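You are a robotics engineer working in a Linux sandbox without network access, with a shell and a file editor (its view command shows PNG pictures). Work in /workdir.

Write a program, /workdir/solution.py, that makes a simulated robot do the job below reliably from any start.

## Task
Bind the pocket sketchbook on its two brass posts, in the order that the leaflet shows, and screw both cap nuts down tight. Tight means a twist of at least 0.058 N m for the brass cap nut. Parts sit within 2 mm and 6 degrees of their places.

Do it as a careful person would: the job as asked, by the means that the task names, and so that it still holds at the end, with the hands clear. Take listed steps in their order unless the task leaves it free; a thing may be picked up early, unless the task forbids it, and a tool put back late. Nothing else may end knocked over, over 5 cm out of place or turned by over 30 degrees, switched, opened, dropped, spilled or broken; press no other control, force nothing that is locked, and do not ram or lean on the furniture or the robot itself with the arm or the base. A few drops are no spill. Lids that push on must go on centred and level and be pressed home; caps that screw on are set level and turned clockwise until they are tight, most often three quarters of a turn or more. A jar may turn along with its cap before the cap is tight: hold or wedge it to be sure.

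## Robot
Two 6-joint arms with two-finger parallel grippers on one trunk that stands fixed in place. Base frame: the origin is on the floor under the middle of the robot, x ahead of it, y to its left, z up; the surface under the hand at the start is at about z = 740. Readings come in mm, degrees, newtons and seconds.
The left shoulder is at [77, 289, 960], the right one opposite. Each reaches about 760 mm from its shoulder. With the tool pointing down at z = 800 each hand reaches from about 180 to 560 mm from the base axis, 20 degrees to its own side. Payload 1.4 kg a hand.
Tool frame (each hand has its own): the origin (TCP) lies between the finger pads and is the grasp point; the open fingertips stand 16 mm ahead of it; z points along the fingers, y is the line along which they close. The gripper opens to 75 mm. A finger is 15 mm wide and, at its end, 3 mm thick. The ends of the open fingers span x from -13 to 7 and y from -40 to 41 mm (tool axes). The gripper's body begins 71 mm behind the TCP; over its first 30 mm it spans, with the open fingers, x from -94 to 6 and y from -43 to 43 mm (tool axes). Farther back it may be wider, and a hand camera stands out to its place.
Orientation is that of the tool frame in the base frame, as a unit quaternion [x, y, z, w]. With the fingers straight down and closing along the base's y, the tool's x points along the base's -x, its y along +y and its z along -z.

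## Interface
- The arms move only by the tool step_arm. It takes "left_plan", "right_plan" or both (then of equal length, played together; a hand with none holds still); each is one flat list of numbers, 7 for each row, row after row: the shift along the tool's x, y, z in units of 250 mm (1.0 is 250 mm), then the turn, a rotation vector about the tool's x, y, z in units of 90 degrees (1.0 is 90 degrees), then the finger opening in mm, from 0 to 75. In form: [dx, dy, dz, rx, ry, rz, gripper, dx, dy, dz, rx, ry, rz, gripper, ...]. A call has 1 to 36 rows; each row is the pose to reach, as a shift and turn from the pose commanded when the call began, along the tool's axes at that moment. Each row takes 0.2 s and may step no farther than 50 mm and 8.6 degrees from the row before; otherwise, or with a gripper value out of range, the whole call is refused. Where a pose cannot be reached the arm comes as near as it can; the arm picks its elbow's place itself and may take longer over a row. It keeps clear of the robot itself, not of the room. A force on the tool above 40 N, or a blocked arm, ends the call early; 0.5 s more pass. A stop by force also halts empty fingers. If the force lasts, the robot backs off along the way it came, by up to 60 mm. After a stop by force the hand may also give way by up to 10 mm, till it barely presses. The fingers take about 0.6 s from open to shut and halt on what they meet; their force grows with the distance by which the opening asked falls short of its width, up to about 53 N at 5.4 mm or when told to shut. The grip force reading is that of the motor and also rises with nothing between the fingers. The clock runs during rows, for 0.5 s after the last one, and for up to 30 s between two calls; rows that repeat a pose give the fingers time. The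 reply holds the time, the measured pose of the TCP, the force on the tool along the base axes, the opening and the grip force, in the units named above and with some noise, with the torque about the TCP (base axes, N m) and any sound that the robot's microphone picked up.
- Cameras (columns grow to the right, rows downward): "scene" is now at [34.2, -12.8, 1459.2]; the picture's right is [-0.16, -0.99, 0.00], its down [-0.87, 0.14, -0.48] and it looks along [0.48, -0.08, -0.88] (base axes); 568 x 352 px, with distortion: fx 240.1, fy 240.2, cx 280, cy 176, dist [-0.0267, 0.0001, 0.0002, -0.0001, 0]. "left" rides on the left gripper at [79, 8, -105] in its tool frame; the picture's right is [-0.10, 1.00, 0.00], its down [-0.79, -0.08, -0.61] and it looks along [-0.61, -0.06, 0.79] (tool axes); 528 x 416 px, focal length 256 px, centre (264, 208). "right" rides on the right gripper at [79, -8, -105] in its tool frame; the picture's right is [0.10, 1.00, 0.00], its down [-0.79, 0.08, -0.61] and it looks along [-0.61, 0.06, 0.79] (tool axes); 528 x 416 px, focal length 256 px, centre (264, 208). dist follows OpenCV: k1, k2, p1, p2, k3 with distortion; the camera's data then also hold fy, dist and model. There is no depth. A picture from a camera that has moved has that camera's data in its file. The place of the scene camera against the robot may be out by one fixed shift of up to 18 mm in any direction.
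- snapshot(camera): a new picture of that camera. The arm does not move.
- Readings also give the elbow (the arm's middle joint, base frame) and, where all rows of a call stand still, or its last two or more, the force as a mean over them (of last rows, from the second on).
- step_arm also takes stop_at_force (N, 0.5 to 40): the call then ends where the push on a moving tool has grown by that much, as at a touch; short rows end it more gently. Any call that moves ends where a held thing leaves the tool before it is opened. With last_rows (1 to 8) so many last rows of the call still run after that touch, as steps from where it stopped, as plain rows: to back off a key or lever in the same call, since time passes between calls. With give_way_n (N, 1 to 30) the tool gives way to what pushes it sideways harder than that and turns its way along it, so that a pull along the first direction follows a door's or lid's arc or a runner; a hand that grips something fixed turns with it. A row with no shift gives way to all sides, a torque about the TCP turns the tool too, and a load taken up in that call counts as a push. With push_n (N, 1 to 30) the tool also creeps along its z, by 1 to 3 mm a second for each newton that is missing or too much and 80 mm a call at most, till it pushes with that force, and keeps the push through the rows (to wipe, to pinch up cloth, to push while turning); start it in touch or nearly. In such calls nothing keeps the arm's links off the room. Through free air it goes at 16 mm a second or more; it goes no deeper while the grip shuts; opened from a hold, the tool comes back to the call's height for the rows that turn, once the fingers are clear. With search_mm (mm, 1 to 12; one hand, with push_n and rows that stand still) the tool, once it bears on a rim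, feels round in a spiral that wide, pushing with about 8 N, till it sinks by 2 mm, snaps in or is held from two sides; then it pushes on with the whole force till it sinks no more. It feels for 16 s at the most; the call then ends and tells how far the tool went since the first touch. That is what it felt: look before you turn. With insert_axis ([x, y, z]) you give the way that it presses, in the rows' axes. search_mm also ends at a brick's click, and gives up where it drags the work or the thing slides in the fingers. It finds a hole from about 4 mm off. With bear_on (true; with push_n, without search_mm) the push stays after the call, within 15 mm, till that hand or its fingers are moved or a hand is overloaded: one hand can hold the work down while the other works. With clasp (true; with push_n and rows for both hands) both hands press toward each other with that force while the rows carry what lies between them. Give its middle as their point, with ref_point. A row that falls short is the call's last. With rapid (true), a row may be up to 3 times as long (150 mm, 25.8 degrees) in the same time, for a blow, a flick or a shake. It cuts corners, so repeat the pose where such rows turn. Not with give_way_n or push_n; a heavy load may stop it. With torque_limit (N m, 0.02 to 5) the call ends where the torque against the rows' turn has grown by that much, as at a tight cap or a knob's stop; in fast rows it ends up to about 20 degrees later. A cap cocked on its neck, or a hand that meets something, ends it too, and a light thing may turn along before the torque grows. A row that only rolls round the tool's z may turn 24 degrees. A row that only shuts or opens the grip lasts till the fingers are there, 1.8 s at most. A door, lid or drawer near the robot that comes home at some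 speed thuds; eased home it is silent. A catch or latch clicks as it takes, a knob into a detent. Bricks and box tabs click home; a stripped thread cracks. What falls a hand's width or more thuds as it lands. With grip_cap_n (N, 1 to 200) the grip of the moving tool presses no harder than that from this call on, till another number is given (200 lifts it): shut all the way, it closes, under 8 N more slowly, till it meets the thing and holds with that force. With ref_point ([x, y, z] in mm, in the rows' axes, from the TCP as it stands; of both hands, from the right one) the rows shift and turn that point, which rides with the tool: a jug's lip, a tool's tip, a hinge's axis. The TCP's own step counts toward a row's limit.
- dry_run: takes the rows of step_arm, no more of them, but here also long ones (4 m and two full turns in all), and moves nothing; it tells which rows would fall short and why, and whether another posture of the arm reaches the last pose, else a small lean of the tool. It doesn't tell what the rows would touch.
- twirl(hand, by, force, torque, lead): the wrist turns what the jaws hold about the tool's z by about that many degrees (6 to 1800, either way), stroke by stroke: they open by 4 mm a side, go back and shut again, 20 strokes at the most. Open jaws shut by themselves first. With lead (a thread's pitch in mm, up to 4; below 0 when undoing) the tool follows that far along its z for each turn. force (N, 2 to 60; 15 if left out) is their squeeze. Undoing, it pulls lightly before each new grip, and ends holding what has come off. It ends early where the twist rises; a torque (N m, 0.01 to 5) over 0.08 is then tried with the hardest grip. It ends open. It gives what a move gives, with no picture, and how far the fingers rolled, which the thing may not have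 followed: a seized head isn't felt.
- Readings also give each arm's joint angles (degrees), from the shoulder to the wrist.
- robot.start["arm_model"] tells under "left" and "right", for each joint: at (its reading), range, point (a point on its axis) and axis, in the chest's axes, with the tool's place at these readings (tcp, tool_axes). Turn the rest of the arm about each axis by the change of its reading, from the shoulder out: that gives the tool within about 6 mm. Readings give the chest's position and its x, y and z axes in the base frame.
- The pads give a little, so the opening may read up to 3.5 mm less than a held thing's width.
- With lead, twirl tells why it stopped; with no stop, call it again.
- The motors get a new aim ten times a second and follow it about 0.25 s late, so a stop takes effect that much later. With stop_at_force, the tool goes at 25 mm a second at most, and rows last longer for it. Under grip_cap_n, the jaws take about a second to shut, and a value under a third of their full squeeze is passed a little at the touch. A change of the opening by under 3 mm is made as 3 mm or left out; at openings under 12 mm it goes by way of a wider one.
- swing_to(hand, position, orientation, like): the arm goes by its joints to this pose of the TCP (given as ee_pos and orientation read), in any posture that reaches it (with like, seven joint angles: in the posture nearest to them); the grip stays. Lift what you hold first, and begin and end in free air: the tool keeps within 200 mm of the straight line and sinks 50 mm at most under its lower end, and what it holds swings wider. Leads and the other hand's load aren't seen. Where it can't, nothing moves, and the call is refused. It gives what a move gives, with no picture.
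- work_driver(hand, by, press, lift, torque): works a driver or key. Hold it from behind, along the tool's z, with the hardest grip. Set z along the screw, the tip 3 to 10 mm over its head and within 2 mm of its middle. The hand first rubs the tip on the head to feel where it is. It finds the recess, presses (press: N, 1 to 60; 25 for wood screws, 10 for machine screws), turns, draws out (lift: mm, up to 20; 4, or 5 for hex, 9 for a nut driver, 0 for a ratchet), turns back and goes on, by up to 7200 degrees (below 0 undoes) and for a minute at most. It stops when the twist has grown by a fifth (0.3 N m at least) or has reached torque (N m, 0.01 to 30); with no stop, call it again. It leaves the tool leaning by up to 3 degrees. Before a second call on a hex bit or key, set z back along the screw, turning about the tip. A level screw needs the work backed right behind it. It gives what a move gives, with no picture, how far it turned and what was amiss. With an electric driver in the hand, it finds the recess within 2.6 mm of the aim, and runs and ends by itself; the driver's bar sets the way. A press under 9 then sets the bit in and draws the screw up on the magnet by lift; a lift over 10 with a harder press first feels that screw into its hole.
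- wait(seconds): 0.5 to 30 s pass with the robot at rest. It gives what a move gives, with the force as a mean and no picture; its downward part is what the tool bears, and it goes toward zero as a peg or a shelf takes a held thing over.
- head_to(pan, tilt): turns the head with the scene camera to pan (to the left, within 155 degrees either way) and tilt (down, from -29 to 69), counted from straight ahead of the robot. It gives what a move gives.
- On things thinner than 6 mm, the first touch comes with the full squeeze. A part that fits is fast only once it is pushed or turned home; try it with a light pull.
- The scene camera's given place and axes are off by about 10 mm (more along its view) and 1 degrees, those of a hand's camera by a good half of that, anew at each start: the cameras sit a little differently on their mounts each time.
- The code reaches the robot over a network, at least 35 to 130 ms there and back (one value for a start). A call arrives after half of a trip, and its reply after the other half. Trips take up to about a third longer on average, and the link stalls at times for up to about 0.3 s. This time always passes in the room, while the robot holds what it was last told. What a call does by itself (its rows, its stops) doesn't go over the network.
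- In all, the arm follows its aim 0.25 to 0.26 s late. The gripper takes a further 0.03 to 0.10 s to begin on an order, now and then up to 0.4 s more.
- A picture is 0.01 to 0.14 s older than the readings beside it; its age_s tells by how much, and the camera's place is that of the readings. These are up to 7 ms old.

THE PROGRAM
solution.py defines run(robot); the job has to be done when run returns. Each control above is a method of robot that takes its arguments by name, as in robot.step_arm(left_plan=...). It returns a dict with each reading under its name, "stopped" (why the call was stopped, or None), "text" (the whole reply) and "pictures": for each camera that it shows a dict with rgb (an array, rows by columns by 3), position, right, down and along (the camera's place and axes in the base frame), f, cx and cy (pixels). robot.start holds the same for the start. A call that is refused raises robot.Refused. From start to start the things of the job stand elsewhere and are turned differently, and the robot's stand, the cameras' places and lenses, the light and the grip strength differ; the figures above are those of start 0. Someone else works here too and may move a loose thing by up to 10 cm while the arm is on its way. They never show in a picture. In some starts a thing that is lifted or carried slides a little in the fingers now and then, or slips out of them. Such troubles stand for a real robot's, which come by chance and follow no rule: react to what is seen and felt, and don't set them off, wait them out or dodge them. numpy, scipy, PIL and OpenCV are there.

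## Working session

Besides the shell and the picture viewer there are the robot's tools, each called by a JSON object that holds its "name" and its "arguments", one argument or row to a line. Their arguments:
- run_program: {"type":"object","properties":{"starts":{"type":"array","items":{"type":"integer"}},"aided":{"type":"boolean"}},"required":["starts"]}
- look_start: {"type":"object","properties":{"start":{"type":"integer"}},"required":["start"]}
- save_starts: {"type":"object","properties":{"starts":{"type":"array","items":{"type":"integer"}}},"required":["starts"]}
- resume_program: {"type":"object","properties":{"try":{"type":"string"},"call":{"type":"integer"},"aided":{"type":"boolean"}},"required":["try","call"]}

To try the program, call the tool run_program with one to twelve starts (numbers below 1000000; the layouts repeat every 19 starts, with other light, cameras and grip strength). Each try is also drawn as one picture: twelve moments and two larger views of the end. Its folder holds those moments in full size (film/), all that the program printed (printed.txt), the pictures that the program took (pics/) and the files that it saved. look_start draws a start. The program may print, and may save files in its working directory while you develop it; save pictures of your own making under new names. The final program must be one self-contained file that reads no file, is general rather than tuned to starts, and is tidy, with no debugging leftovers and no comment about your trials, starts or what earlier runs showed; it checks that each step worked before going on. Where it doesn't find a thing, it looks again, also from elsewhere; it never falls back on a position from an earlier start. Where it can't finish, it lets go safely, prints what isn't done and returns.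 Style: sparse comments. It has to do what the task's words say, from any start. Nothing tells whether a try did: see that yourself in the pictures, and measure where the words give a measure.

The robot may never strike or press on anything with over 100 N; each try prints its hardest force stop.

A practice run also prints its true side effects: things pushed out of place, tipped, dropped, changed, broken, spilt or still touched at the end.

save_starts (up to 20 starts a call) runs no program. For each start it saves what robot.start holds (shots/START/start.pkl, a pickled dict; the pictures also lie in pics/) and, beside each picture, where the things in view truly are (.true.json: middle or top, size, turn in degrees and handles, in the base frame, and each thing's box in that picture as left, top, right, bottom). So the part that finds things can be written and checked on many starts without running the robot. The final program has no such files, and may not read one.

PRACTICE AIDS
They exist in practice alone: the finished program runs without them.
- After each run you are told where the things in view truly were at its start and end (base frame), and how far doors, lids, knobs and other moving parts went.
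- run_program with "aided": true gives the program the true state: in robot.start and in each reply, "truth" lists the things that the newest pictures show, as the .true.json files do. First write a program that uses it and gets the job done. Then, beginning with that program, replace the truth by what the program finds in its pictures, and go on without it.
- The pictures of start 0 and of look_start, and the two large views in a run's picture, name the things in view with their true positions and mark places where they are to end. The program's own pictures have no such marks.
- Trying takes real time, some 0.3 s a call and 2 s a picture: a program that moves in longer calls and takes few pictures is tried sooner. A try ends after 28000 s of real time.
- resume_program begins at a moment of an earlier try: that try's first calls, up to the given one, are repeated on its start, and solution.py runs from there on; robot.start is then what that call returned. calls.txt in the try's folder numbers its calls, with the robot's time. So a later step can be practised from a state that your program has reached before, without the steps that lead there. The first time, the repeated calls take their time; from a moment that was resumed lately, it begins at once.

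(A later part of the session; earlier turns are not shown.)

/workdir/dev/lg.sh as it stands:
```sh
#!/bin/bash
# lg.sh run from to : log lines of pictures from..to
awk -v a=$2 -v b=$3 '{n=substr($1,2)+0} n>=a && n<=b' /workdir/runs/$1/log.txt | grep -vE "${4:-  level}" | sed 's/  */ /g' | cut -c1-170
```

{"name": "run_program", "arguments": {
  "starts": [51,48,46,50,57,63,41,43,47,49,52,53]
}}

```text
start 51: the program ran to its end; ended at 1476 s after 681 calls; force stops 0; side effects: none; picture: runs/039_start51/film.png
truly, at the start (base frame, mm): sketchbook back middle [455.0, -66.0, 762.0], turned 16.0 degrees; black page block middle [531.0, -365.0, 759.0], turned 0.0 degrees; orange divider middle [532.0, 301.0, 756.0], turned 12.0 degrees; kraft page block middle [509.0, 383.0, 759.0], turned 12.0 degrees; pink divider middle [536.0, -280.0, 756.0], turned 0.0 degrees; white page block middle [534.0, -195.0, 759.0], turned 180.0 degrees; painted cover middle [545.0, 217.0, 757.0], turned 12.0 degrees; brass cap nut middle [406.0, 164.0, 752.0], turned -98.0 degrees; brass cap nut middle [571.0, -438.0, 746.0], turned -101.0 degrees; cover board middle [499.0, 294.0, 747.0], turned -78.0 degrees; pages board middle [502.0, -280.0, 747.0], turned -90.0 degrees
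truly, at the end (base frame, mm): sketchbook back middle [374.0, -30.0, 762.0], turned -90.0 degrees; black page block middle [374.0, -30.0, 748.0], turned -89.0 degrees; orange divider middle [373.0, -35.0, 753.0], turned -89.0 degrees; kraft page block middle [374.0, -29.0, 759.0], turned -90.0 degrees; pink divider middle [374.0, -35.0, 764.0], turned -90.0 degrees; white page block middle [374.0, -29.0, 770.0], turned -90.0 degrees; painted cover middle [374.0, -30.0, 776.0], turned -90.0 degrees; brass cap nut middle [390.0, 39.0, 784.0], turned -131.0 degrees; brass cap nut middle [356.0, 38.0, 784.0], turned -140.0 degrees; pages board middle [502.0, -280.0, 747.0], turned -90.0 degrees; cover board middle [499.0, 294.0, 747.0], turned -78.0 degrees
A nut is down on the cover and tight at 0.32 N m.
A nut is down on the cover and tight at 0.29 N m.
The sketchbook is bound.

start 48: the program ran to its end; ended at 1470 s after 705 calls; force stops 0; side effects: none; picture: runs/039_start48/film.png
truly, at the start (base frame, mm): sketchbook back middle [366.0, 22.0, 762.0], turned -31.0 degrees; black page block middle [381.0, -365.0, 759.0], turned 0.0 degrees; orange divider middle [417.0, 282.0, 756.0], turned -2.0 degrees; kraft page block middle [415.0, 367.0, 759.0], turned -2.0 degrees; pink divider middle [386.0, -280.0, 756.0], turned 0.0 degrees; white page block middle [384.0, -195.0, 759.0], turned -180.0 degrees; painted cover middle [409.0, 197.0, 757.0], turned -2.0 degrees; brass cap nut middle [225.0, 266.0, 749.0], turned 144.0 degrees; brass cap nut middle [256.0, -357.0, 752.0], turned -33.0 degrees; cover board middle [383.0, 284.0, 747.0], turned -92.0 degrees; pages board middle [352.0, -280.0, 747.0], turned -90.0 degrees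; binding leaflet middle [682.0, 26.0, 873.0], turned -98.0 degrees
truly, at the end (base frame, mm): sketchbook back middle [316.0, 41.0, 762.0], turned 116.0 degrees; black page block middle [317.0, 39.0, 748.0], turned 117.0 degrees; orange divider middle [315.0, 44.0, 753.0], turned 117.0 degrees; kraft page block middle [317.0, 39.0, 759.0], turned 117.0 degrees; pink divider middle [315.0, 44.0, 764.0], turned 117.0 degrees; white page block middle [317.0, 39.0, 770.0], turned 117.0 degrees; painted cover middle [316.0, 40.0, 776.0], turned 117.0 degrees; brass cap nut middle [331.0, -29.0, 784.0], turned -49.0 degrees; brass cap nut middle [362.0, -14.0, 783.0], turned -159.0 degrees; pages board middle [352.0, -280.0, 747.0], turned -90.0 degrees; cover board middle [383.0, 284.0, 747.0], turned -92.0 degrees
A nut is down on the cover and tight at 0.35 N m.
A nut is down on the cover and tight at 0.32 N m.
The sketchbook is bound.

start 46: the program ran to its end; ended at 1459 s after 688 calls; force stops 0; side effects: none; picture: runs/039_start46/film.png
truly, at the start (base frame, mm): sketchbook back middle [524.0, 37.0, 762.0], turned 24.0 degrees; black page block middle [531.0, -365.0, 759.0], turned 0.0 degrees; orange divider middle [521.0, 306.0, 756.0], turned -2.0 degrees; kraft page block middle [519.0, 391.0, 759.0], turned -2.0 degrees; pink divider middle [536.0, -280.0, 756.0], turned 0.0 degrees; white page block middle [534.0, -195.0, 759.0], turned 180.0 degrees; painted cover middle [514.0, 221.0, 757.0], turned -2.0 degrees; brass cap nut middle [408.0, 250.0, 752.0], turned -15.0 degrees; brass cap nut middle [534.0, -474.0, 746.0], turned 126.0 degrees; cover board middle [487.0, 307.0, 747.0], turned -92.0 degrees; pages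 board middle [502.0, -280.0, 747.0], turned -90.0 degrees
truly, at the end (base frame, mm): sketchbook back middle [398.0, -49.0, 762.0], turned -100.0 degrees; black page block middle [398.0, -47.0, 748.0], turned -100.0 degrees; orange divider middle [397.0, -53.0, 753.0], turned -100.0 degrees; kraft page block middle [398.0, -47.0, 759.0], turned -100.0 degrees; pink divider middle [397.0, -53.0, 764.0], turned -100.0 degrees; white page block middle [398.0, -47.0, 770.0], turned -100.0 degrees; painted cover middle [398.0, -49.0, 776.0], turned -100.0 degrees; brass cap nut middle [427.0, 15.0, 784.0], turned -108.0 degrees; brass cap nut middle [394.0, 22.0, 783.0], turned -155.0 degrees; cover board middle [487.0, 307.0, 747.0], turned -92.0 degrees; pages board middle [502.0, -280.0, 747.0], turned -90.0 degrees
A nut is down on the cover and tight at 0.35 N m.
A nut is down on the cover and tight at 0.33 N m.
The sketchbook is bound.

start 50: the program ran to its end; ended at 1683 s after 820 calls; force stops 0; side effects: none; picture: runs/039_start50/film.png
truly, at the start (base frame, mm): sketchbook back middle [565.0, -42.0, 762.0], turned 144.0 degrees; black page block middle [581.0, -415.0, 759.0], turned 0.0 degrees; orange divider middle [563.0, 255.0, 756.0], turned -2.0 degrees; kraft page block middle [562.0, 340.0, 759.0], turned -2.0 degrees; pink divider middle [586.0, -330.0, 756.0], turned 0.0 degrees; white page block middle [584.0, -245.0, 759.0], turned 180.0 degrees; painted cover middle [556.0, 170.0, 757.0], turned -2.0 degrees; brass cap nut middle [396.0, 213.0, 752.0], turned 97.0 degrees; brass cap nut middle [522.0, -176.0, 746.0], turned 169.0 degrees; cover board middle [529.0, 257.0, 747.0], turned -92.0 degrees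; pages board middle [552.0, -330.0, 747.0], turned -90.0 degrees
truly, at the end (base frame, mm): sketchbook back middle [398.0, -2.0, 762.0], turned -89.0 degrees; black page block middle [397.0, -1.0, 748.0], turned -89.0 degrees; orange divider middle [398.0, -6.0, 753.0], turned -89.0 degrees; kraft page block middle [397.0, -1.0, 759.0], turned -89.0 degrees; pink divider middle [397.0, -6.0, 764.0], turned -89.0 degrees; white page block middle [397.0, 0.0, 770.0], turned -89.0 degrees; painted cover middle [398.0, -1.0, 776.0], turned -89.0 degrees; brass cap nut middle [414.0, 67.0, 784.0], turned -16.0 degrees; brass cap nut middle [380.0, 67.0, 784.0], turned 115.0 degrees; pages board middle [552.0, -330.0, 747.0], turned -90.0 degrees; cover board middle [530.0, 257.0, 747.0], turned -93.0 degrees
Taking a new look, as the left arm was stopped: stopped in row 5 (left hand): the held thing left the tool; the commanded pose is now the measured one.
Taking a new look, as the right arm was stopped: stopped in row 5 (right hand): the held thing left the tool; the commanded pose is now the measured one.
A nut is down on the cover and tight at 0.32 N m.
A nut is down on the cover and tight at 0.32 N m.
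The sketchbook is bound.

start 57: the program ran to its end; ended at 1552 s after 725 calls; force stops 0; side effects: none; picture: runs/039_start57/film.png
truly, at the start (base frame, mm): sketchbook back middle [506.0, -27.0, 762.0], turned 121.0 degrees; black page block middle [481.0, -415.0, 759.0], turned 0.0 degrees; orange divider middle [495.0, 270.0, 756.0], turned 2.0 degrees; kraft page block middle [487.0, 354.0, 759.0], turned 2.0 degrees; pink divider middle [486.0, -330.0, 756.0], turned 0.0 degrees; white page block middle [484.0, -245.0, 759.0], turned 180.0 degrees; painted cover middle [494.0, 185.0, 757.0], turned 2.0 degrees; brass cap nut middle [300.0, 167.0, 748.0], turned -88.0 degrees; brass cap nut middle [372.0, -216.0, 752.0], turned -91.0 degrees; cover board middle [461.0, 269.0, 747.0], turned -88.0 degrees; pages board middle [452.0, -330.0, 747.0], turned -90.0 degrees
truly, at the end (base frame, mm): sketchbook back middle [363.0, -69.0, 762.0], turned -100.0 degrees; black page block middle [363.0, -67.0, 748.0], turned -100.0 degrees; orange divider middle [362.0, -72.0, 753.0], turned -100.0 degrees; kraft page block middle [363.0, -67.0, 759.0], turned -100.0 degrees; pink divider middle [362.0, -73.0, 764.0], turned -100.0 degrees; white page block middle [363.0, -67.0, 770.0], turned -100.0 degrees; painted cover middle [363.0, -68.0, 776.0], turned -100.0 degrees; brass cap nut middle [392.0, -4.0, 784.0], turned -103.0 degrees; brass cap nut middle [358.0, 2.0, 784.0], turned -38.0 degrees; pages board middle [452.0, -330.0, 747.0], turned -90.0 degrees; cover board middle [462.0, 265.0, 747.0], turned -88.0 degrees
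Taking a new look, as the left arm was stopped: stopped in row 6 (left hand): the held thing left the tool; the commanded pose is now the measured one.
A nut is down on the cover and tight at 0.31 N m.
A nut is down on the cover and tight at 0.36 N m.
The sketchbook is bound.

start 63: the program ran to its end; ended at 1590 s after 761 calls; force stops 0; side effects: none; picture: runs/039_start63/film.png
truly, at the start (base frame, mm): sketchbook back middle [530.0, 15.0, 762.0], turned -122.0 degrees; black page block middle [531.0, -365.0, 759.0], turned 0.0 degrees; orange divider middle [511.0, 292.0, 756.0], turned 0.0 degrees; kraft page block middle [506.0, 377.0, 759.0], turned 0.0 degrees; pink divider middle [536.0, -280.0, 756.0], turned 0.0 degrees; white page block middle [534.0, -195.0, 759.0], turned -180.0 degrees; painted cover middle [506.0, 207.0, 757.0], turned 0.0 degrees; brass cap nut middle [397.0, 342.0, 752.0], turned 98.0 degrees; brass cap nut middle [414.0, -149.0, 749.0], turned 148.0 degrees; cover board middle [477.0, 292.0, 747.0], turned -90.0 degrees; pages board middle [502.0, -280.0, 747.0], turned -90.0 degrees
truly, at the end (base frame, mm): sketchbook back middle [376.0, -13.0, 762.0], turned -91.0 degrees; black page block middle [376.0, -12.0, 748.0], turned -91.0 degrees; orange divider middle [376.0, -18.0, 753.0], turned -91.0 degrees; kraft page block middle [376.0, -12.0, 759.0], turned -91.0 degrees; pink divider middle [376.0, -18.0, 764.0], turned -91.0 degrees; white page block middle [376.0, -12.0, 770.0], turned -91.0 degrees; painted cover middle [376.0, -13.0, 776.0], turned -91.0 degrees; brass cap nut middle [395.0, 55.0, 784.0], turned -11.0 degrees; brass cap nut middle [361.0, 56.0, 783.0],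 turned -8.0 degrees; cover board middle [477.0, 292.0, 747.0], turned -90.0 degrees; pages board middle [502.0, -280.0, 747.0], turned -90.0 degrees
A nut is down on the cover and tight at 0.31 N m.
A nut is down on the cover and tight at 0.30 N m.
The sketchbook is bound.

start 41: the program ran to its end; ended at 1386 s after 654 calls; force stops 0; side effects: none; picture: runs/039_start41/film.png
truly, at the start (base frame, mm): sketchbook back middle [354.0, 16.0, 762.0], turned -97.0 degrees; black page block middle [381.0, -415.0, 759.0], turned 0.0 degrees; orange divider middle [410.0, 274.0, 756.0], turned -3.0 degrees; kraft page block middle [409.0, 359.0, 759.0], turned -3.0 degrees; pink divider middle [386.0, -330.0, 756.0], turned 0.0 degrees; white page block middle [384.0, -245.0, 759.0], turned 180.0 degrees; painted cover middle [401.0, 189.0, 757.0], turned -3.0 degrees; brass cap nut middle [225.0, 163.0, 752.0], turned 101.0 degrees; brass cap nut middle [245.0, -250.0, 752.0], turned -121.0 degrees; pages board middle [352.0, -330.0, 747.0], turned -90.0 degrees; cover board middle [376.0, 275.0, 747.0], turned -93.0 degrees; binding leaflet middle [681.0, 42.0, 873.0], turned -86.0 degrees
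truly, at the end (base frame, mm): sketchbook back middle [326.0, -58.0, 762.0], turned -101.0 degrees; black page block middle [326.0, -56.0, 748.0], turned -101.0 degrees; orange divider middle [326.0, -62.0, 753.0], turned -101.0 degrees; kraft page block middle [326.0, -56.0, 759.0], turned -101.0 degrees; pink divider middle [325.0, -62.0, 764.0], turned -101.0 degrees; white page block middle [326.0, -56.0, 770.0], turned -101.0 degrees; painted cover middle [327.0, -58.0, 776.0], turned -101.0 degrees; brass cap nut middle [356.0, 6.0, 784.0], turned 58.0 degrees; brass cap nut middle [323.0, 13.0, 784.0], turned -144.0 degrees; pages board middle [352.0, -330.0, 747.0], turned -90.0 degrees; cover board middle [377.0, 276.0, 747.0], turned -93.0 degrees
A nut is down on the cover and tight at 0.34 N m.
A nut is down on the cover and tight at 0.27 N m.
The sketchbook is bound.

start 43: the program ran to its end; ended at 1404 s after 682 calls; force stops 0; side effects: none; picture: runs/039_start43/film.png
truly, at the start (base frame, mm): sketchbook back middle [430.0, 43.0, 762.0], turned 55.0 degrees; black page block middle [381.0, -365.0, 759.0], turned 0.0 degrees; orange divider middle [398.0, 320.0, 756.0], turned 2.0 degrees; kraft page block middle [389.0, 404.0, 759.0], turned 2.0 degrees; pink divider middle [386.0, -280.0, 756.0], turned 0.0 degrees; white page block middle [384.0, -195.0, 759.0], turned 180.0 degrees; painted cover middle [397.0, 234.0, 757.0], turned 2.0 degrees; brass cap nut middle [292.0, 366.0, 752.0], turned 4.0 degrees; brass cap nut middle [271.0, -242.0, 752.0], turned 124.0 degrees; pages board middle [352.0, -280.0, 747.0], turned -90.0 degrees; cover board middle [364.0, 318.0, 747.0], turned -88.0 degrees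; binding leaflet middle [674.0, 63.0, 873.0], turned -84.0 degrees
truly, at the end (base frame, mm): sketchbook back middle [333.0, 76.0, 762.0], turned 95.0 degrees; black page block middle [334.0, 74.0, 748.0], turned 95.0 degrees; orange divider middle [333.0, 80.0, 753.0], turned 95.0 degrees; kraft page block middle [334.0, 74.0, 759.0], turned 95.0 degrees; pink divider middle [333.0, 80.0, 764.0], turned 95.0 degrees; white page block middle [333.0, 74.0, 770.0], turned 95.0 degrees; painted cover middle [333.0, 76.0, 776.0], turned 95.0 degrees; brass cap nut middle [322.0, 6.0, 784.0], turned 48.0 degrees; brass cap nut middle [356.0, 9.0, 783.0], turned -112.0 degrees; cover board middle [364.0, 318.0, 747.0], turned -88.0 degrees; pages board middle [352.0, -280.0, 747.0], turned -90.0 degrees
Taking a new look, as the right arm was stopped: stopped in row 6 (right hand): the held thing left the tool; the commanded pose is now the measured one.
A nut is down on the cover and tight at 0.36 N m.
A nut is down on the cover and tight at 0.37 N m.
The sketchbook is bound.

start 47: the program ran to its end; ended at 1363 s after 671 calls; force stops 0; side effects: none; picture: runs/039_start47/film.png
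truly, at the start (base frame, mm): sketchbook back middle [469.0, 50.0, 762.0], turned 15.0 degrees; black page block middle [431.0, -315.0, 759.0], turned 0.0 degrees; orange divider middle [445.0, 365.0, 756.0], turned -2.0 degrees; kraft page block middle [443.0, 450.0, 759.0], turned -2.0 degrees; pink divider middle [436.0, -230.0, 756.0], turned 0.0 degrees; white page block middle [434.0, -145.0, 759.0], turned 180.0 degrees; painted cover middle [438.0, 280.0, 757.0], turned -2.0 degrees; brass cap nut middle [281.0, 200.0, 746.0], turned -50.0 degrees; brass cap nut middle [305.0, -387.0, 746.0], turned 127.0 degrees; pages board middle [402.0, -230.0, 747.0], turned -90.0 degrees; cover board middle [411.0, 366.0, 747.0], turned -92.0 degrees; binding leaflet middle [735.0, 118.0, 873.0], turned -99.0 degrees
truly, at the end (base frame, mm): sketchbook back middle [326.0, 66.0, 762.0], turned 98.0 degrees; black page block middle [326.0, 65.0, 748.0], turned 98.0 degrees; orange divider middle [325.0, 70.0, 753.0], turned 98.0 degrees; kraft page block middle [326.0, 64.0, 759.0], turned 98.0 degrees; pink divider middle [325.0, 70.0, 764.0], turned 98.0 degrees; white page block middle [326.0, 64.0, 770.0], turned 98.0 degrees; painted cover middle [326.0, 66.0, 776.0], turned 98.0 degrees; brass cap nut middle [319.0, -5.0, 784.0], turned 74.0 degrees; brass cap nut middle [352.0, 0.0, 783.0], turned -53.0 degrees; cover board middle [411.0, 366.0, 747.0], turned -92.0 degrees; pages board middle [402.0, -230.0, 747.0], turned -90.0 degrees
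A nut is down on the cover and tight at 0.31 N m.
A nut is down on the cover and tight at 0.31 N m.
The sketchbook is bound.

start 49: the program ran to its end; ended at 1362 s after 656 calls; force stops 0; side effects: none; picture: runs/039_start49/film.png
truly, at the start (base frame, mm): sketchbook back middle [430.0, 48.0, 762.0], turned 151.0 degrees; black page block middle [481.0, -365.0, 759.0], turned 0.0 degrees; orange divider middle [483.0, 287.0, 756.0], turned 0.0 degrees; kraft page block middle [476.0, 372.0, 759.0], turned 0.0 degrees; pink divider middle [486.0, -280.0, 756.0], turned 0.0 degrees; white page block middle [484.0, -195.0, 759.0], turned 180.0 degrees; painted cover middle [479.0, 202.0, 757.0], turned 0.0 degrees; brass cap nut middle [326.0, 333.0, 752.0], turned -39.0 degrees; brass cap nut middle [499.0, -448.0, 746.0], turned -39.0 degrees; cover board middle [449.0, 287.0, 747.0], turned -90.0 degrees; pages board middle [452.0, -280.0, 747.0], turned -90.0 degrees
truly, at the end (base frame, mm): sketchbook back middle [335.0, 65.0, 762.0], turned 97.0 degrees; black page block middle [336.0, 64.0, 748.0], turned 97.0 degrees; orange divider middle [335.0, 70.0, 753.0], turned 97.0 degrees; kraft page block middle [336.0, 64.0, 759.0], turned 97.0 degrees; pink divider middle [335.0, 70.0, 764.0], turned 97.0 degrees; white page block middle [335.0, 64.0, 770.0], turned 97.0 degrees; painted cover middle [335.0, 65.0, 776.0], turned 97.0 degrees; brass cap nut middle [327.0, -6.0, 784.0], turned 36.0 degrees; brass cap nut middle [361.0, -1.0, 783.0], turned 174.0 degrees; cover board middle [449.0, 287.0, 747.0], turned -90.0 degrees; pages board middle [452.0, -280.0, 747.0], turned -90.0 degrees
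A nut is down on the cover and tight at 0.39 N m.
A nut is down on the cover and tight at 0.39 N m.
The sketchbook is bound.

start 52: the program ran to its end; ended at 1536 s after 758 calls; force stops 0; side effects: none; picture: runs/039_start52/film.png
truly, at the start (base frame, mm): sketchbook back middle [423.0, 17.0, 762.0], turned -42.0 degrees; black page block middle [431.0, -365.0, 759.0], turned 0.0 degrees; orange divider middle [425.0, 283.0, 756.0], turned -9.0 degrees; kraft page block middle [433.0, 368.0, 759.0], turned -9.0 degrees; pink divider middle [436.0, -280.0, 756.0], turned 0.0 degrees; white page block middle [434.0, -195.0, 759.0], turned -180.0 degrees; painted cover middle [408.0, 200.0, 757.0], turned -9.0 degrees; brass cap nut middle [302.0, 272.0, 752.0], turned -144.0 degrees; brass cap nut middle [352.0, -120.0, 746.0], turned -26.0 degrees; cover board middle [391.0, 288.0, 747.0], turned -99.0 degrees; pages board middle [402.0, -280.0, 747.0], turned -90.0 degrees; binding leaflet middle [693.0, 22.0, 873.0], turned -90.0 degrees
truly, at the end (base frame, mm): sketchbook back middle [331.0, 64.0, 762.0], turned 96.0 degrees; black page block middle [331.0, 62.0, 748.0], turned 96.0 degrees; orange divider middle [331.0, 67.0, 753.0], turned 96.0 degrees; kraft page block middle [331.0, 62.0, 759.0], turned 96.0 degrees; pink divider middle [331.0, 67.0, 764.0], turned 96.0 degrees; white page block middle [331.0, 62.0, 770.0], turned 96.0 degrees; painted cover middle [331.0, 63.0, 776.0], turned 96.0 degrees; brass cap nut middle [321.0, -7.0, 784.0], turned -80.0 degrees; brass cap nut middle [355.0, -3.0, 784.0], turned 177.0 degrees; cover board middle [391.0, 289.0, 747.0], turned -99.0 degrees; pages board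 middle [402.0, -280.0, 747.0], turned -90.0 degrees
Taking a new look, as the left arm was stopped: stopped in row 6 (left hand): the held thing left the tool; the commanded pose is now the measured one.
Taking a new look, as the fingers do not get round the nut.
A nut is down on the cover and tight at 0.37 N m.
A nut is down on the cover and tight at 0.31 N m.
The sketchbook is bound.

start 53: the program ran to its end; ended at 1532 s after 720 calls; force stops 0; side effects: none; picture: runs/039_start53/film.png
truly, at the start (base frame, mm): sketchbook back middle [503.0, -104.0, 762.0], turned 46.0 degrees; black page block middle [531.0, -465.0, 759.0], turned 0.0 degrees; orange divider middle [536.0, 187.0, 756.0], turned -9.0 degrees; kraft page block middle [544.0, 272.0, 759.0], turned -9.0 degrees; pink divider middle [536.0, -380.0, 756.0], turned 0.0 degrees; white page block middle [534.0, -295.0, 759.0], turned 180.0 degrees; painted cover middle [518.0, 104.0, 757.0], turned -9.0 degrees; brass cap nut middle [427.0, 307.0, 752.0], turned 88.0 degrees; brass cap nut middle [552.0, -232.0, 746.0], turned -48.0 degrees; pages board middle [502.0, -380.0, 747.0], turned -90.0 degrees; cover board middle [502.0, 192.0, 747.0], turned -99.0 degrees
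truly, at the end (base frame, mm): sketchbook back middle [364.0, -32.0, 762.0], turned -90.0 degrees; black page block middle [363.0, -30.0, 748.0], turned -90.0 degrees; orange divider middle [363.0, -36.0, 753.0], turned -90.0 degrees; kraft page block middle [363.0, -30.0, 759.0], turned -90.0 degrees; pink divider middle [364.0, -35.0, 764.0], turned -90.0 degrees; white page block middle [364.0, -30.0, 770.0], turned -90.0 degrees; painted cover middle [364.0, -31.0, 776.0], turned -90.0 degrees; brass cap nut middle [381.0, 37.0, 784.0], turned -4.0 degrees; brass cap nut middle [347.0, 37.0, 784.0], turned -131.0 degrees; pages board middle [502.0, -380.0, 747.0], turned -90.0 degrees; cover board middle [502.0, 192.0, 747.0], turned -99.0 degrees
Taking a new look, as the right arm was stopped: stopped in row 8 (right hand): the held thing left the tool; the commanded pose is now the measured one.
Taking a new look, as the painted cover is not where it was.
A nut is down on the cover and tight at 0.31 N m.
A nut is down on the cover and tight at 0.32 N m.
The sketchbook is bound.
```

```bash
cd /workdir; for s in 50 57 43 52 53; do echo "== $s"; grep -B7 -A2 TROUBLE runs/039_start$s/log.txt | grep -vE "  level|  found" | sed 's/  */ /g' | cut -c1-175; done
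```

```text
== 50
p39 c124 see kraft page block 0.97 0.16 [ 0.54 -1.73 -0.12 0.39 -0.47 -0.2 ]
p39 c124 down [-3.85 0.13 -3.56 -0.11 -0.66 -0.08] [-1.7, -0.3, 0.3]
p39 c124 width 53.2 28.7
p40 c130 held 0.99 [ 5.09 -0.33 0.2 -0.27 0.74 0.97]
p40 c130 HALT stopped in row 5 (left hand): the held thing left the tool; the commanded pose is now the measured one [53.2 74.9] [23.9 74.9]
p40 c130 TROUBLE the left arm was stopped: stopped in row 5 (left hand): the held thing left the tool; the commanded pose is now the measured one
p40 c130 go < rise < travel < lowerings < <genexpr> < thread < stack_next < next_step < work
--
p59 c185 see pink divider 1.0 1.07 [1.07 0.65 1.58 0.05 0.81 0.17]
p59 c185 down [-1.13 -0.1 0.36 0.04 -0.44 0.02] [-1.0, 0.9, 0.2]
p59 c185 width 53.2 28.5
p60 c191 held 1.0 [ 1.02 0.79 -0.02 -0.72 0.06 -1.25]
p60 c191 HALT stopped in row 5 (right hand): the held thing left the tool; the commanded pose is now the measured one [74.9 53.2] [74.9 26.2]
p60 c191 TROUBLE the right arm was stopped: stopped in row 5 (right hand): the held thing left the tool; the commanded pose is now the measured one
p60 c191 go < rise < travel < lowerings < <genexpr> < thread < stack_next < next_step < work
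== 57
p29 c93 see orange divider 0.99 1.13 [-0.15 0.43 -0.6 0.13 -0.03 -0.04]
p29 c93 down [-1.65 -0.65 -1.36 0.09 -0.47 0.02] [-0.1, 0.2, 0.8]
p29 c93 width 52.9 29.6
p30 c98 held 1.0 [ 0.1 -0.47 -0.15 -0.17 0.05 0.19]
p30 c98 HALT stopped in row 6 (left hand): the held thing left the tool; the commanded pose is now the measured one [52.9 75.1] [ 0. 75.1]
p30 c98 TROUBLE the left arm was stopped: stopped in row 6 (left hand): the held thing left the tool; the commanded pose is now the measured one
p30 c98 go < rise < travel < lowerings < <genexpr> < thread < stack_next < next_step < work
== 43
p65 c181 see white page block 1.0 1.0 [ 0.03 -1.63 0.28 0.09 -0.41 -0.31]
p66 c183 see white page block 0.98 1.03 [ 0.46 -1.35 -0.67 -0. -0.23 0.19]
p66 c183 down [ 0.39 -0.26 0.28 0.1 0.05 -0.23] [-1.3, -1.0, 0.9]
p66 c183 width 53.5 29.2
p66 c183 HALT stopped in row 6 (right hand): the held thing left the tool; the commanded pose is now the measured one [74.9 53.5] [74.9 4. ]
p66 c183 TROUBLE the right arm was stopped: stopped in row 6 (right hand): the held thing left the tool; the commanded pose is now the measured one
p66 c183 go < pick < relocate < stack_next < next_step < work
== 52
p63 c187 book 0.42 0.51 0.12 5 [ -3.05 -1.79 -12.12 0.08 -0.81 -0.08]
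p63 c187 posts? 0.42 [0.13 0.16]
p63 c187 down [ 1.16 1.89 -2.68 -0.17 0.12 0.1 ] [-1.1, 2.1, 1.7]
p63 c187 width 53.3 27.6
p64 c192 held 1.0 [ 1.69 0.17 0.56 0.13 -0.15 -0.25]
p64 c192 HALT stopped in row 6 (left hand): the held thing left the tool; the commanded pose is now the measured one [53.3 74.9] [28.4 74.9]
p64 c192 TROUBLE the left arm was stopped: stopped in row 6 (left hand): the held thing left the tool; the commanded pose is now the measured one
p64 c192 go < rise < travel < lowerings < <genexpr> < thread < stack_next < next_step < work
--
p137 c419 post in tool [-0.58 -0.44 7.48] [338.04 -10.79] 95.53
p138 c421 book 0.96 0.97 0.94 1 [ 0.26 0.48 0.44 0.11 -0.18 0.04]
p138 c421 post in tool [-0.25 0.45 8.81] [337.54 -10.59] 95.57
p139 c423 book 0.94 0.95 0.94 1 [ 1.04 1.28 0.86 0.17 -0.04 0.17]
p139 c423 post in tool [0.25 0.79 8.93] [336.18 -9.66] 95.74
p139 c423 TROUBLE the fingers do not get round the nut
p139 c423 straddle < screw_down < tighten < next_step < work
== 53
p57 c169 see white page block 0.99 1.0 [ 0.13 9.14 -0.87 0.14 -0.14 -0.23]
p58 c171 see white page block 0.99 1.02 [ 0.11 0.89 -0.63 -0.12 0.01 0. ]
p58 c171 down [-0.94 0.81 -0.37 -0.23 -0.02 -0.41] [-1.3, -0.4, 0.7]
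p58 c171 width 53.2 27.3
p58 c171 HALT stopped in row 8 (right hand): the held thing left the tool; the commanded pose is now the measured one [75. 53.2] [75. 14.]
p58 c171 TROUBLE the right arm was stopped: stopped in row 8 (right hand): the held thing left the tool; the commanded pose is now the measured one
p58 c171 go < pick < relocate < stack_next < next_step < work
--
p79 c237 release -0.62 -16.0 [-0.09 0.59 3.5 ] [-1.4, -1.0, -0.2]
p80 c242 see white page block 1.0 0.87 [-0.15 1.45 0.5 0.34 -0.01 -0.07]
p80 c242 book 0.98 1.0 0.91 1 [-0.07 0.13 0.65 -0.69 0.03 -0.04]
p80 c242 posts? 0.98 [1.78 1.87]
p80 c242 seat white page block 0 0.65 [-0.69 -0.09 0. ]
p80 c242 CKPT 242 t 496.4 03:48:05
p81 c246 see painted cover 0.51 0.33 [140.38 4.52 -0.8 13.29 15.21 175.44]
p81 c246 TROUBLE the painted cover is not where it was
p81 c246 see < pick < stack_next < next_step < work
```

```bash
cd /workdir; dev/lg.sh 039_start52 128 140 | cut -c1-150; echo; dev/lg.sh 039_start57 38 48 "  level|  found|book" | cut -c1-150
```

```text
p128 c384 book 0.89 0.99 0.65 1 [-0.51 1.34 0.46 1.11 0.21 -0.39]
p129 c387 book 0.9 1.0 0.66 1 [ 0.76 0.33 -0.29 0.79 -0.03 -0.27]
p129 c387 down [ 1.02 0.72 -3.06 0.31 0.25 -0.27] [-3.3, -2.3, 0.8]
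p129 c387 width 54.7 33.1
p130 c400 book 0.8 0.88 0.61 5 [-2.03 1.85 0.04 1.44 -0.37 -2.88]
p130 c400 CKPT 400 t 784.3 03:55:15
p131 c404 book 0.96 0.98 0.93 1 [ 4.97 -0.92 -0.89 -0.47 0.52 1.1 ]
p132 c406 book 0.9 0.91 0.89 1 [ 4.54 0.06 0.65 -0.06 1.01 0.11]
p132 c406 clamp 55.1 [-3.22 2.91 -1.6 -0.4 -0.58 0.19] [-0.7, -0.6, 2.3]
p133 c411 book 0.93 0.92 0.96 1 [-8.13 -0.34 1.29 -0.54 -0.53 -2.26]
p134 c413 book 0.98 0.98 0.96 1 [-1.16 -0.94 -0.22 -1.16 1.06 -0.68]
p135 c415 book 0.95 0.96 0.94 1 [-0.17 0.26 0.47 -0.01 -0.15 0.28]
p135 c415 post in tool [-1.24 -1.8 32.18] [336.85 -9.85] 95.66
p136 c417 book 0.97 1.0 0.91 1 [-0.51 -0.79 1.21 0.2 -0.15 -0.17]
p136 c417 post in tool [-0.94 -1.14 8.8 ] [337.72 -10.29] 95.49
p137 c419 book 0.96 0.97 0.94 1 [-0.51 -0.26 0.86 0.14 -0.19 0.03]
p137 c419 post in tool [-0.58 -0.44 7.48] [338.04 -10.79] 95.53
p138 c421 book 0.96 0.97 0.94 1 [ 0.26 0.48 0.44 0.11 -0.18 0.04]
p138 c421 post in tool [-0.25 0.45 8.81] [337.54 -10.59] 95.57
p139 c423 book 0.94 0.95 0.94 1 [ 1.04 1.28 0.86 0.17 -0.04 0.17]
p139 c423 post in tool [0.25 0.79 8.93] [336.18 -9.66] 95.74
p139 c423 TROUBLE the fingers do not get round the nut
p139 c423 straddle < screw_down < tighten < next_step < work

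p38 c119 nuts 1.23@371,-225 0.96@295,161 0.07@361,445 0.06@411,474 0.05@565,249 0.05@225,65
p38 c119 CKPT 119 t 266.4 03:44:36
p39 c121 see orange divider 1.0 1.07 [-0.3 -1.79 -0.61 0.15 -0.1 0.14]
p40 c123 see orange divider 0.99 1.13 [-0.03 1.4 -0.17 0.06 0.04 0.13]
p40 c123 down [-3.63 -1.54 -0.34 0.32 -0.46 -0.12] [3.8, -1.3, 0.1]
p40 c123 width 53.3 30.0
p41 c128 held 1.0 [ 0.71 0.84 0.05 0.66 -0.01 -1. ]
p44 c135 track 0.97 69 [-0.31 -0.2 0.23 -0.19] E [-0.02 -0.17 4.64 -0.2 0.25 0.31] [0.2, -0.2, -0.1]
p45 c137 track 0.95 62 [ 0.22 0.25 -0.39 0.02] E [-0.83 -0.97 -0.97 -0.05 0.08 -0.01] [-0.5, 0.3, 2.5]
p47 c142 track 0.98 66 [-0.22 -0.33 0.34 -0.23] E [-0.84 1.41 3.6 0.28 0.3 0.2 ] [2.4, -1.8, 0.3]
p48 c144 track 0.96 71 [-0.02 -0.15 -0.27 -0.03] E [ 0.65 -0.25 5.32 0.08 -0.07 0.16] [0.4, 0.2, 0.2]
```

```bash
cd /workdir; python3 - <<'EOF'
import glob,re,collections
import numpy as np
C=collections.Counter(); Z=[]
for f in glob.glob('runs/039_*/log.txt'):
    n=0
    for l in open(f):
        if 'post in tool' in l: n+=1; p=[float(x) for x in re.search(r'\[(.*?)\]',l)[1].split()]
        elif ' turns ' in l: C[n]+=1; n=0; Z.append(p)
print(sorted(C.items())); print(np.percentile(Z,[1,10,50,90,99],axis=0))
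EOF
for r in runs/039_*; do echo "$(basename $r) pulls: $(grep ' pull ' $r/log.txt | awk '{printf "%s ",$4}') gaps: $(grep 'nut gap' $r/log.txt | sed 's/  */ /g; s/ \]/]/' | awk '{printf "%s/%s ",$5,$NF}') last turns: $(grep -B1 -A3 ' turns ' $r/log.txt | grep -B4 'nut gap' | grep turns | awk '{printf "%s ",$5}') rubs $(grep -c ' rub ' $r/log.txt) halts $(grep -c HALT $r/log.txt)"; done
```

```text
[(1, 848), (2, 27), (3, 4), (4, 2), (7, 1)]
[[-1.53   -1.5338  9.2443]
 [-0.79   -0.819   9.99  ]
 [-0.015  -0.02   10.82  ]
 [ 0.76    0.73   11.59  ]
 [ 1.6557  1.4857 12.3995]]
039_start41 pulls: 0.95 0.97  gaps: 0.94/-0.55] 1.0/-0.62]  last turns: 2485.0 2870.0  rubs 1 halts 0
039_start43 pulls: 0.88 0.96  gaps: 0.98/0.28] 0.96/-0.03]  last turns: 2485.0 2607.5  rubs 1 halts 1
039_start46 pulls: 0.98 0.9  gaps: 1.0/-0.19] 0.96/0.11]  last turns: 2502.5 2590.0  rubs 1 halts 0
039_start47 pulls: 0.97 0.94  gaps: 1.0/0.39] 0.96/-0.58]  last turns: 2537.5 2782.5  rubs 1 halts 0
039_start48 pulls: 0.97 0.94  gaps: 1.0/0.22] 1.0/-0.49]  last turns: 2520.0 2642.5  rubs 1 halts 1
039_start49 pulls: 0.97 0.97  gaps: 1.0/-0.47] 0.98/-0.52]  last turns: 2502.5 2625.0  rubs 1 halts 0
039_start50 pulls: 0.96 0.98  gaps: 0.92/0.68] 0.98/-0.08]  last turns: 2642.5 2677.5  rubs 7 halts 2
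039_start51 pulls: 0.99 0.81  gaps: 0.85/-0.72] 1.0/-0.55]  last turns: 2432.5 2940.0  rubs 1 halts 0
039_start52 pulls: 0.97 0.98  gaps: 0.98/-0.02] 0.96/0.07]  last turns: 2537.5 2765.0  rubs 3 halts 1
039_start53 pulls: 0.93 0.97  gaps: 1.0/-0.08] 0.9/0.38]  last turns: 2520.0 2642.5  rubs 1 halts 1
039_start57 pulls: 0.98 0.99  gaps: 0.98/-0.27] 0.96/-0.34]  last turns: 2450.0 2520.0  rubs 1 halts 1
039_start63 pulls: 0.97 0.91  gaps: 0.88/-0.03] 0.9/-0.14]  last turns: 2607.5 3010.0  rubs 1 halts 0
```

```bash
cd /workdir; cat dev/t_turns.py; python3 - <<'EOF'
import glob,re,ast
import numpy as np
wrap=lambda a:(a+180)%360-180
for f in sorted(glob.glob('runs/035_*/log.txt')):
    T={}; tw=[]
    for l in open(f):
        if ' twist ' in l: tw.append(np.mean([float(x) for x in re.search(r'\[(.*?)\]',l)[1].split()]))
        if ' turns ' in l:
            p=l.split(); side=int(p[3]); cmd=float(p[4]); o=[float(x) for x in re.search(r'\[(.*?)\]',l)[1].split()]
            yaw=float(l.split(']')[1].split()[0]); tr=ast.literal_eval(l[l.index('[(') :]) if '[(' in l else []
            P=np.array(o[:2])+17*side*np.array([-np.sin(np.radians(yaw)),np.cos(np.radians(yaw))])
            if tr:
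                t=min(tr,key=lambda t:np.hypot(*(t[0][:2]-P)))
                T.setdefault(side,[]).append((cmd,t[1],t[0][2],max(tw)))
            tw=[]
    for side,R in T.items():
        R=np.array(R); d=-wrap(np.diff(R[:,1]))
        print(f[5:16],'%2d'%side,'cmd',R[-1,0],'true',R[0,0]+d.sum(),'last',d[-7:].astype(int),R[-7:,3].round(2))
EOF
```

```text
import sys,re,numpy as np
for run in sys.argv[1:]:
    tot={}
    for l in open(f'/workdir/runs/{run}/log.txt'):
        m=re.search(r'turns (-?1) ([\d.]+) \[(.*?)\] (-?[\d.]+) (\[.*\])',l)
        if not m: continue
        side,n=int(m[1]),float(m[2]); B=np.array(m[3].split(),float); a=np.radians(float(m[4])); P=B[:2]+17*side*np.array([-np.sin(a),np.cos(a)])
        T=eval(m[5])
        if not T: continue
        t=min(T,key=lambda t:np.hypot(*(np.array(t[0][:2])-P)))
        tot.setdefault(side,[]).append((n,t[1],t[0][2]))
    for s,v in tot.items():
        v=np.array(v); d=-np.diff(v[:,1]); d=(d+100)%360-100
        print(run,s,'true',v[0,0]+d.sum(),'nominal',v[-1,0],'last',d[-8:],'z drops at',(v[0,0]+np.cumsum(d))[np.diff(v[:,2])<0])
035_start10  1 cmd 2502.5 true 2431.0 last [68 67 69 70 60 65 32] [0.08 0.08 0.05 0.1  0.18 0.13 0.36]
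035_start10 -1 cmd 2677.5 true 2462.0 last [69 66 58 41  9  7  0] [0.09 0.15 0.21 0.26 0.25 0.29 0.33]
035_start11  1 cmd 2467.5 true 2426.0 last [68 68 69 69 68 67  6] [0.04 0.06 0.09 0.11 0.1  0.16 0.32]
035_start11 -1 cmd 2607.5 true 2552.0 last [69 70 68 68 68 68  1] [0.05 0.07 0.13 0.1  0.12 0.2  0.41]
035_start14  1 cmd 2730.0 true 2369.0 last [70 45 12  8  7  6  4] [0.08 0.28 0.24 0.21 0.26 0.23 0.24]
035_start14 -1 cmd 2520.0 true 2494.0 last [68 70 71 68 68 69 61] [0.06 0.03 0.07 0.05 0.08 0.1  0.33]
035_start15  1 cmd 2432.5 true 2387.0 last [69 69 69 68 68 68 43] [0.06 0.05 0.07 0.1  0.2  0.19 0.34]
035_start15 -1 cmd 2922.5 true 2609.0 last [65 66 60  0  0  0  1] [0.13 0.08 0.19 0.3  0.3  0.3  0.31]
035_start16  1 cmd 2485.0 true 2398.0 last [70 69 68 68 69 48  0] [0.03 0.06 0.08 0.12 0.14 0.26 0.31]
035_start16 -1 cmd 3010.0 true 2558.0 last [63  0  0  0  0  0  0] [0.16 0.3  0.29 0.3  0.29 0.3  0.27]
035_start17  1 cmd 2485.0 true 2429.0 last [71 64 68 69 69 65 13] [0.02 0.   0.07 0.09 0.1  0.11 0.36]
035_start17 -1 cmd 2695.0 true 2619.0 last [68 70 69 67 68 65  0] [0.06 0.09 0.1  0.1  0.1  0.3  0.32]
035_start18  1 cmd 2607.5 true 2472.0 last [68 70 69 65 53  1  0] [0.07 0.09 0.06 0.11 0.26 0.3  0.35]
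035_start18 -1 cmd 2642.5 true 2576.0 last [69 69 68 69 70 66 30] [0.08 0.06 0.06 0.08 0.09 0.07 0.39]
035_start19  1 cmd 2485.0 true 2443.0 last [69 71 67 67 69 68 20] [0.05 0.   0.1  0.12 0.14 0.15 0.37]
035_start19 -1 cmd 2572.5 true 2515.0 last [68 68 70 69 65 68 24] [0.   0.06 0.09 0.1  0.11 0.09 0.34]
035_start2/  1 cmd 2572.5 true 2484.0 last [67 70 70 68 67 56  0] [0.07 0.08 0.08 0.08 0.11 0.19 0.41]
035_start2/ -1 cmd 2625.0 true 2553.0 last [70 71 65 59 54 68 13] [0.1  0.07 0.11 0.17 0.27 0.11 0.39]
035_start5/  1 cmd 2485.0 true 2457.0 last [68 69 70 68 69 69 21] [0.06 0.02 0.08 0.06 0.1  0.09 0.38]
035_start5/ -1 cmd 2572.5 true 2514.0 last [71 68 70 69 67 66 20] [0.01 0.07 0.08 0.08 0.11 0.11 0.4 ]
035_start8/  1 cmd 2537.5 true 2481.0 last [68 69 69 69 69 54  0] [0.07 0.05 0.09 0.11 0.11 0.25 0.35]
035_start8/ -1 cmd 2625.0 true 2581.0 last [69 69 70 69 69 68 10] [0.08 0.06 0.07 0.06 0.1  0.08 0.35]
```

```bash
cd /workdir; ls; ls dev; wc -l dev/p*.py
```

```text
dev
pics
runs
shots
solution.py
start0
tmp
base0.py
build.py
cal0.py
col.py
devhooks.py
ed.py
expA.py
fake.py
finger.py
kin.py
lg.sh
mont.py
old
p1_core.py
p2_plates.py
p3_arm.py
p4_table.py
p5_binder.py
p6_nuts.py
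rec.py
t_axis.py
t_body.py
t_body2.py
t_body3.py
t_body4.py
t_body5.py
t_book.py
t_coarse.py
t_far.py
t_far2.py
t_j.py
t_move.py
t_nut.py
t_nutpics.py
t_plan.py
t_post.py
t_pull.py
t_reach.py
t_spot.py
t_table.py
t_turns.py
v035
v039
x_body.py
x_body2.py
x_fric.py
x_nut1.py
x_nut2.py
x_nut3.py
x_nut4.py
x_nut5.py
x_nut6.py
x_nut7.py
x_nut8.py
x_nutpics.py
x_reach.py
x_retight.py
x_stack.py
x_survey.py
x_thread.py
  238 dev/p1_core.py
  293 dev/p2_plates.py
  294 dev/p3_arm.py
  225 dev/p4_table.py
  453 dev/p5_binder.py
  430 dev/p6_nuts.py
 1933 total
```

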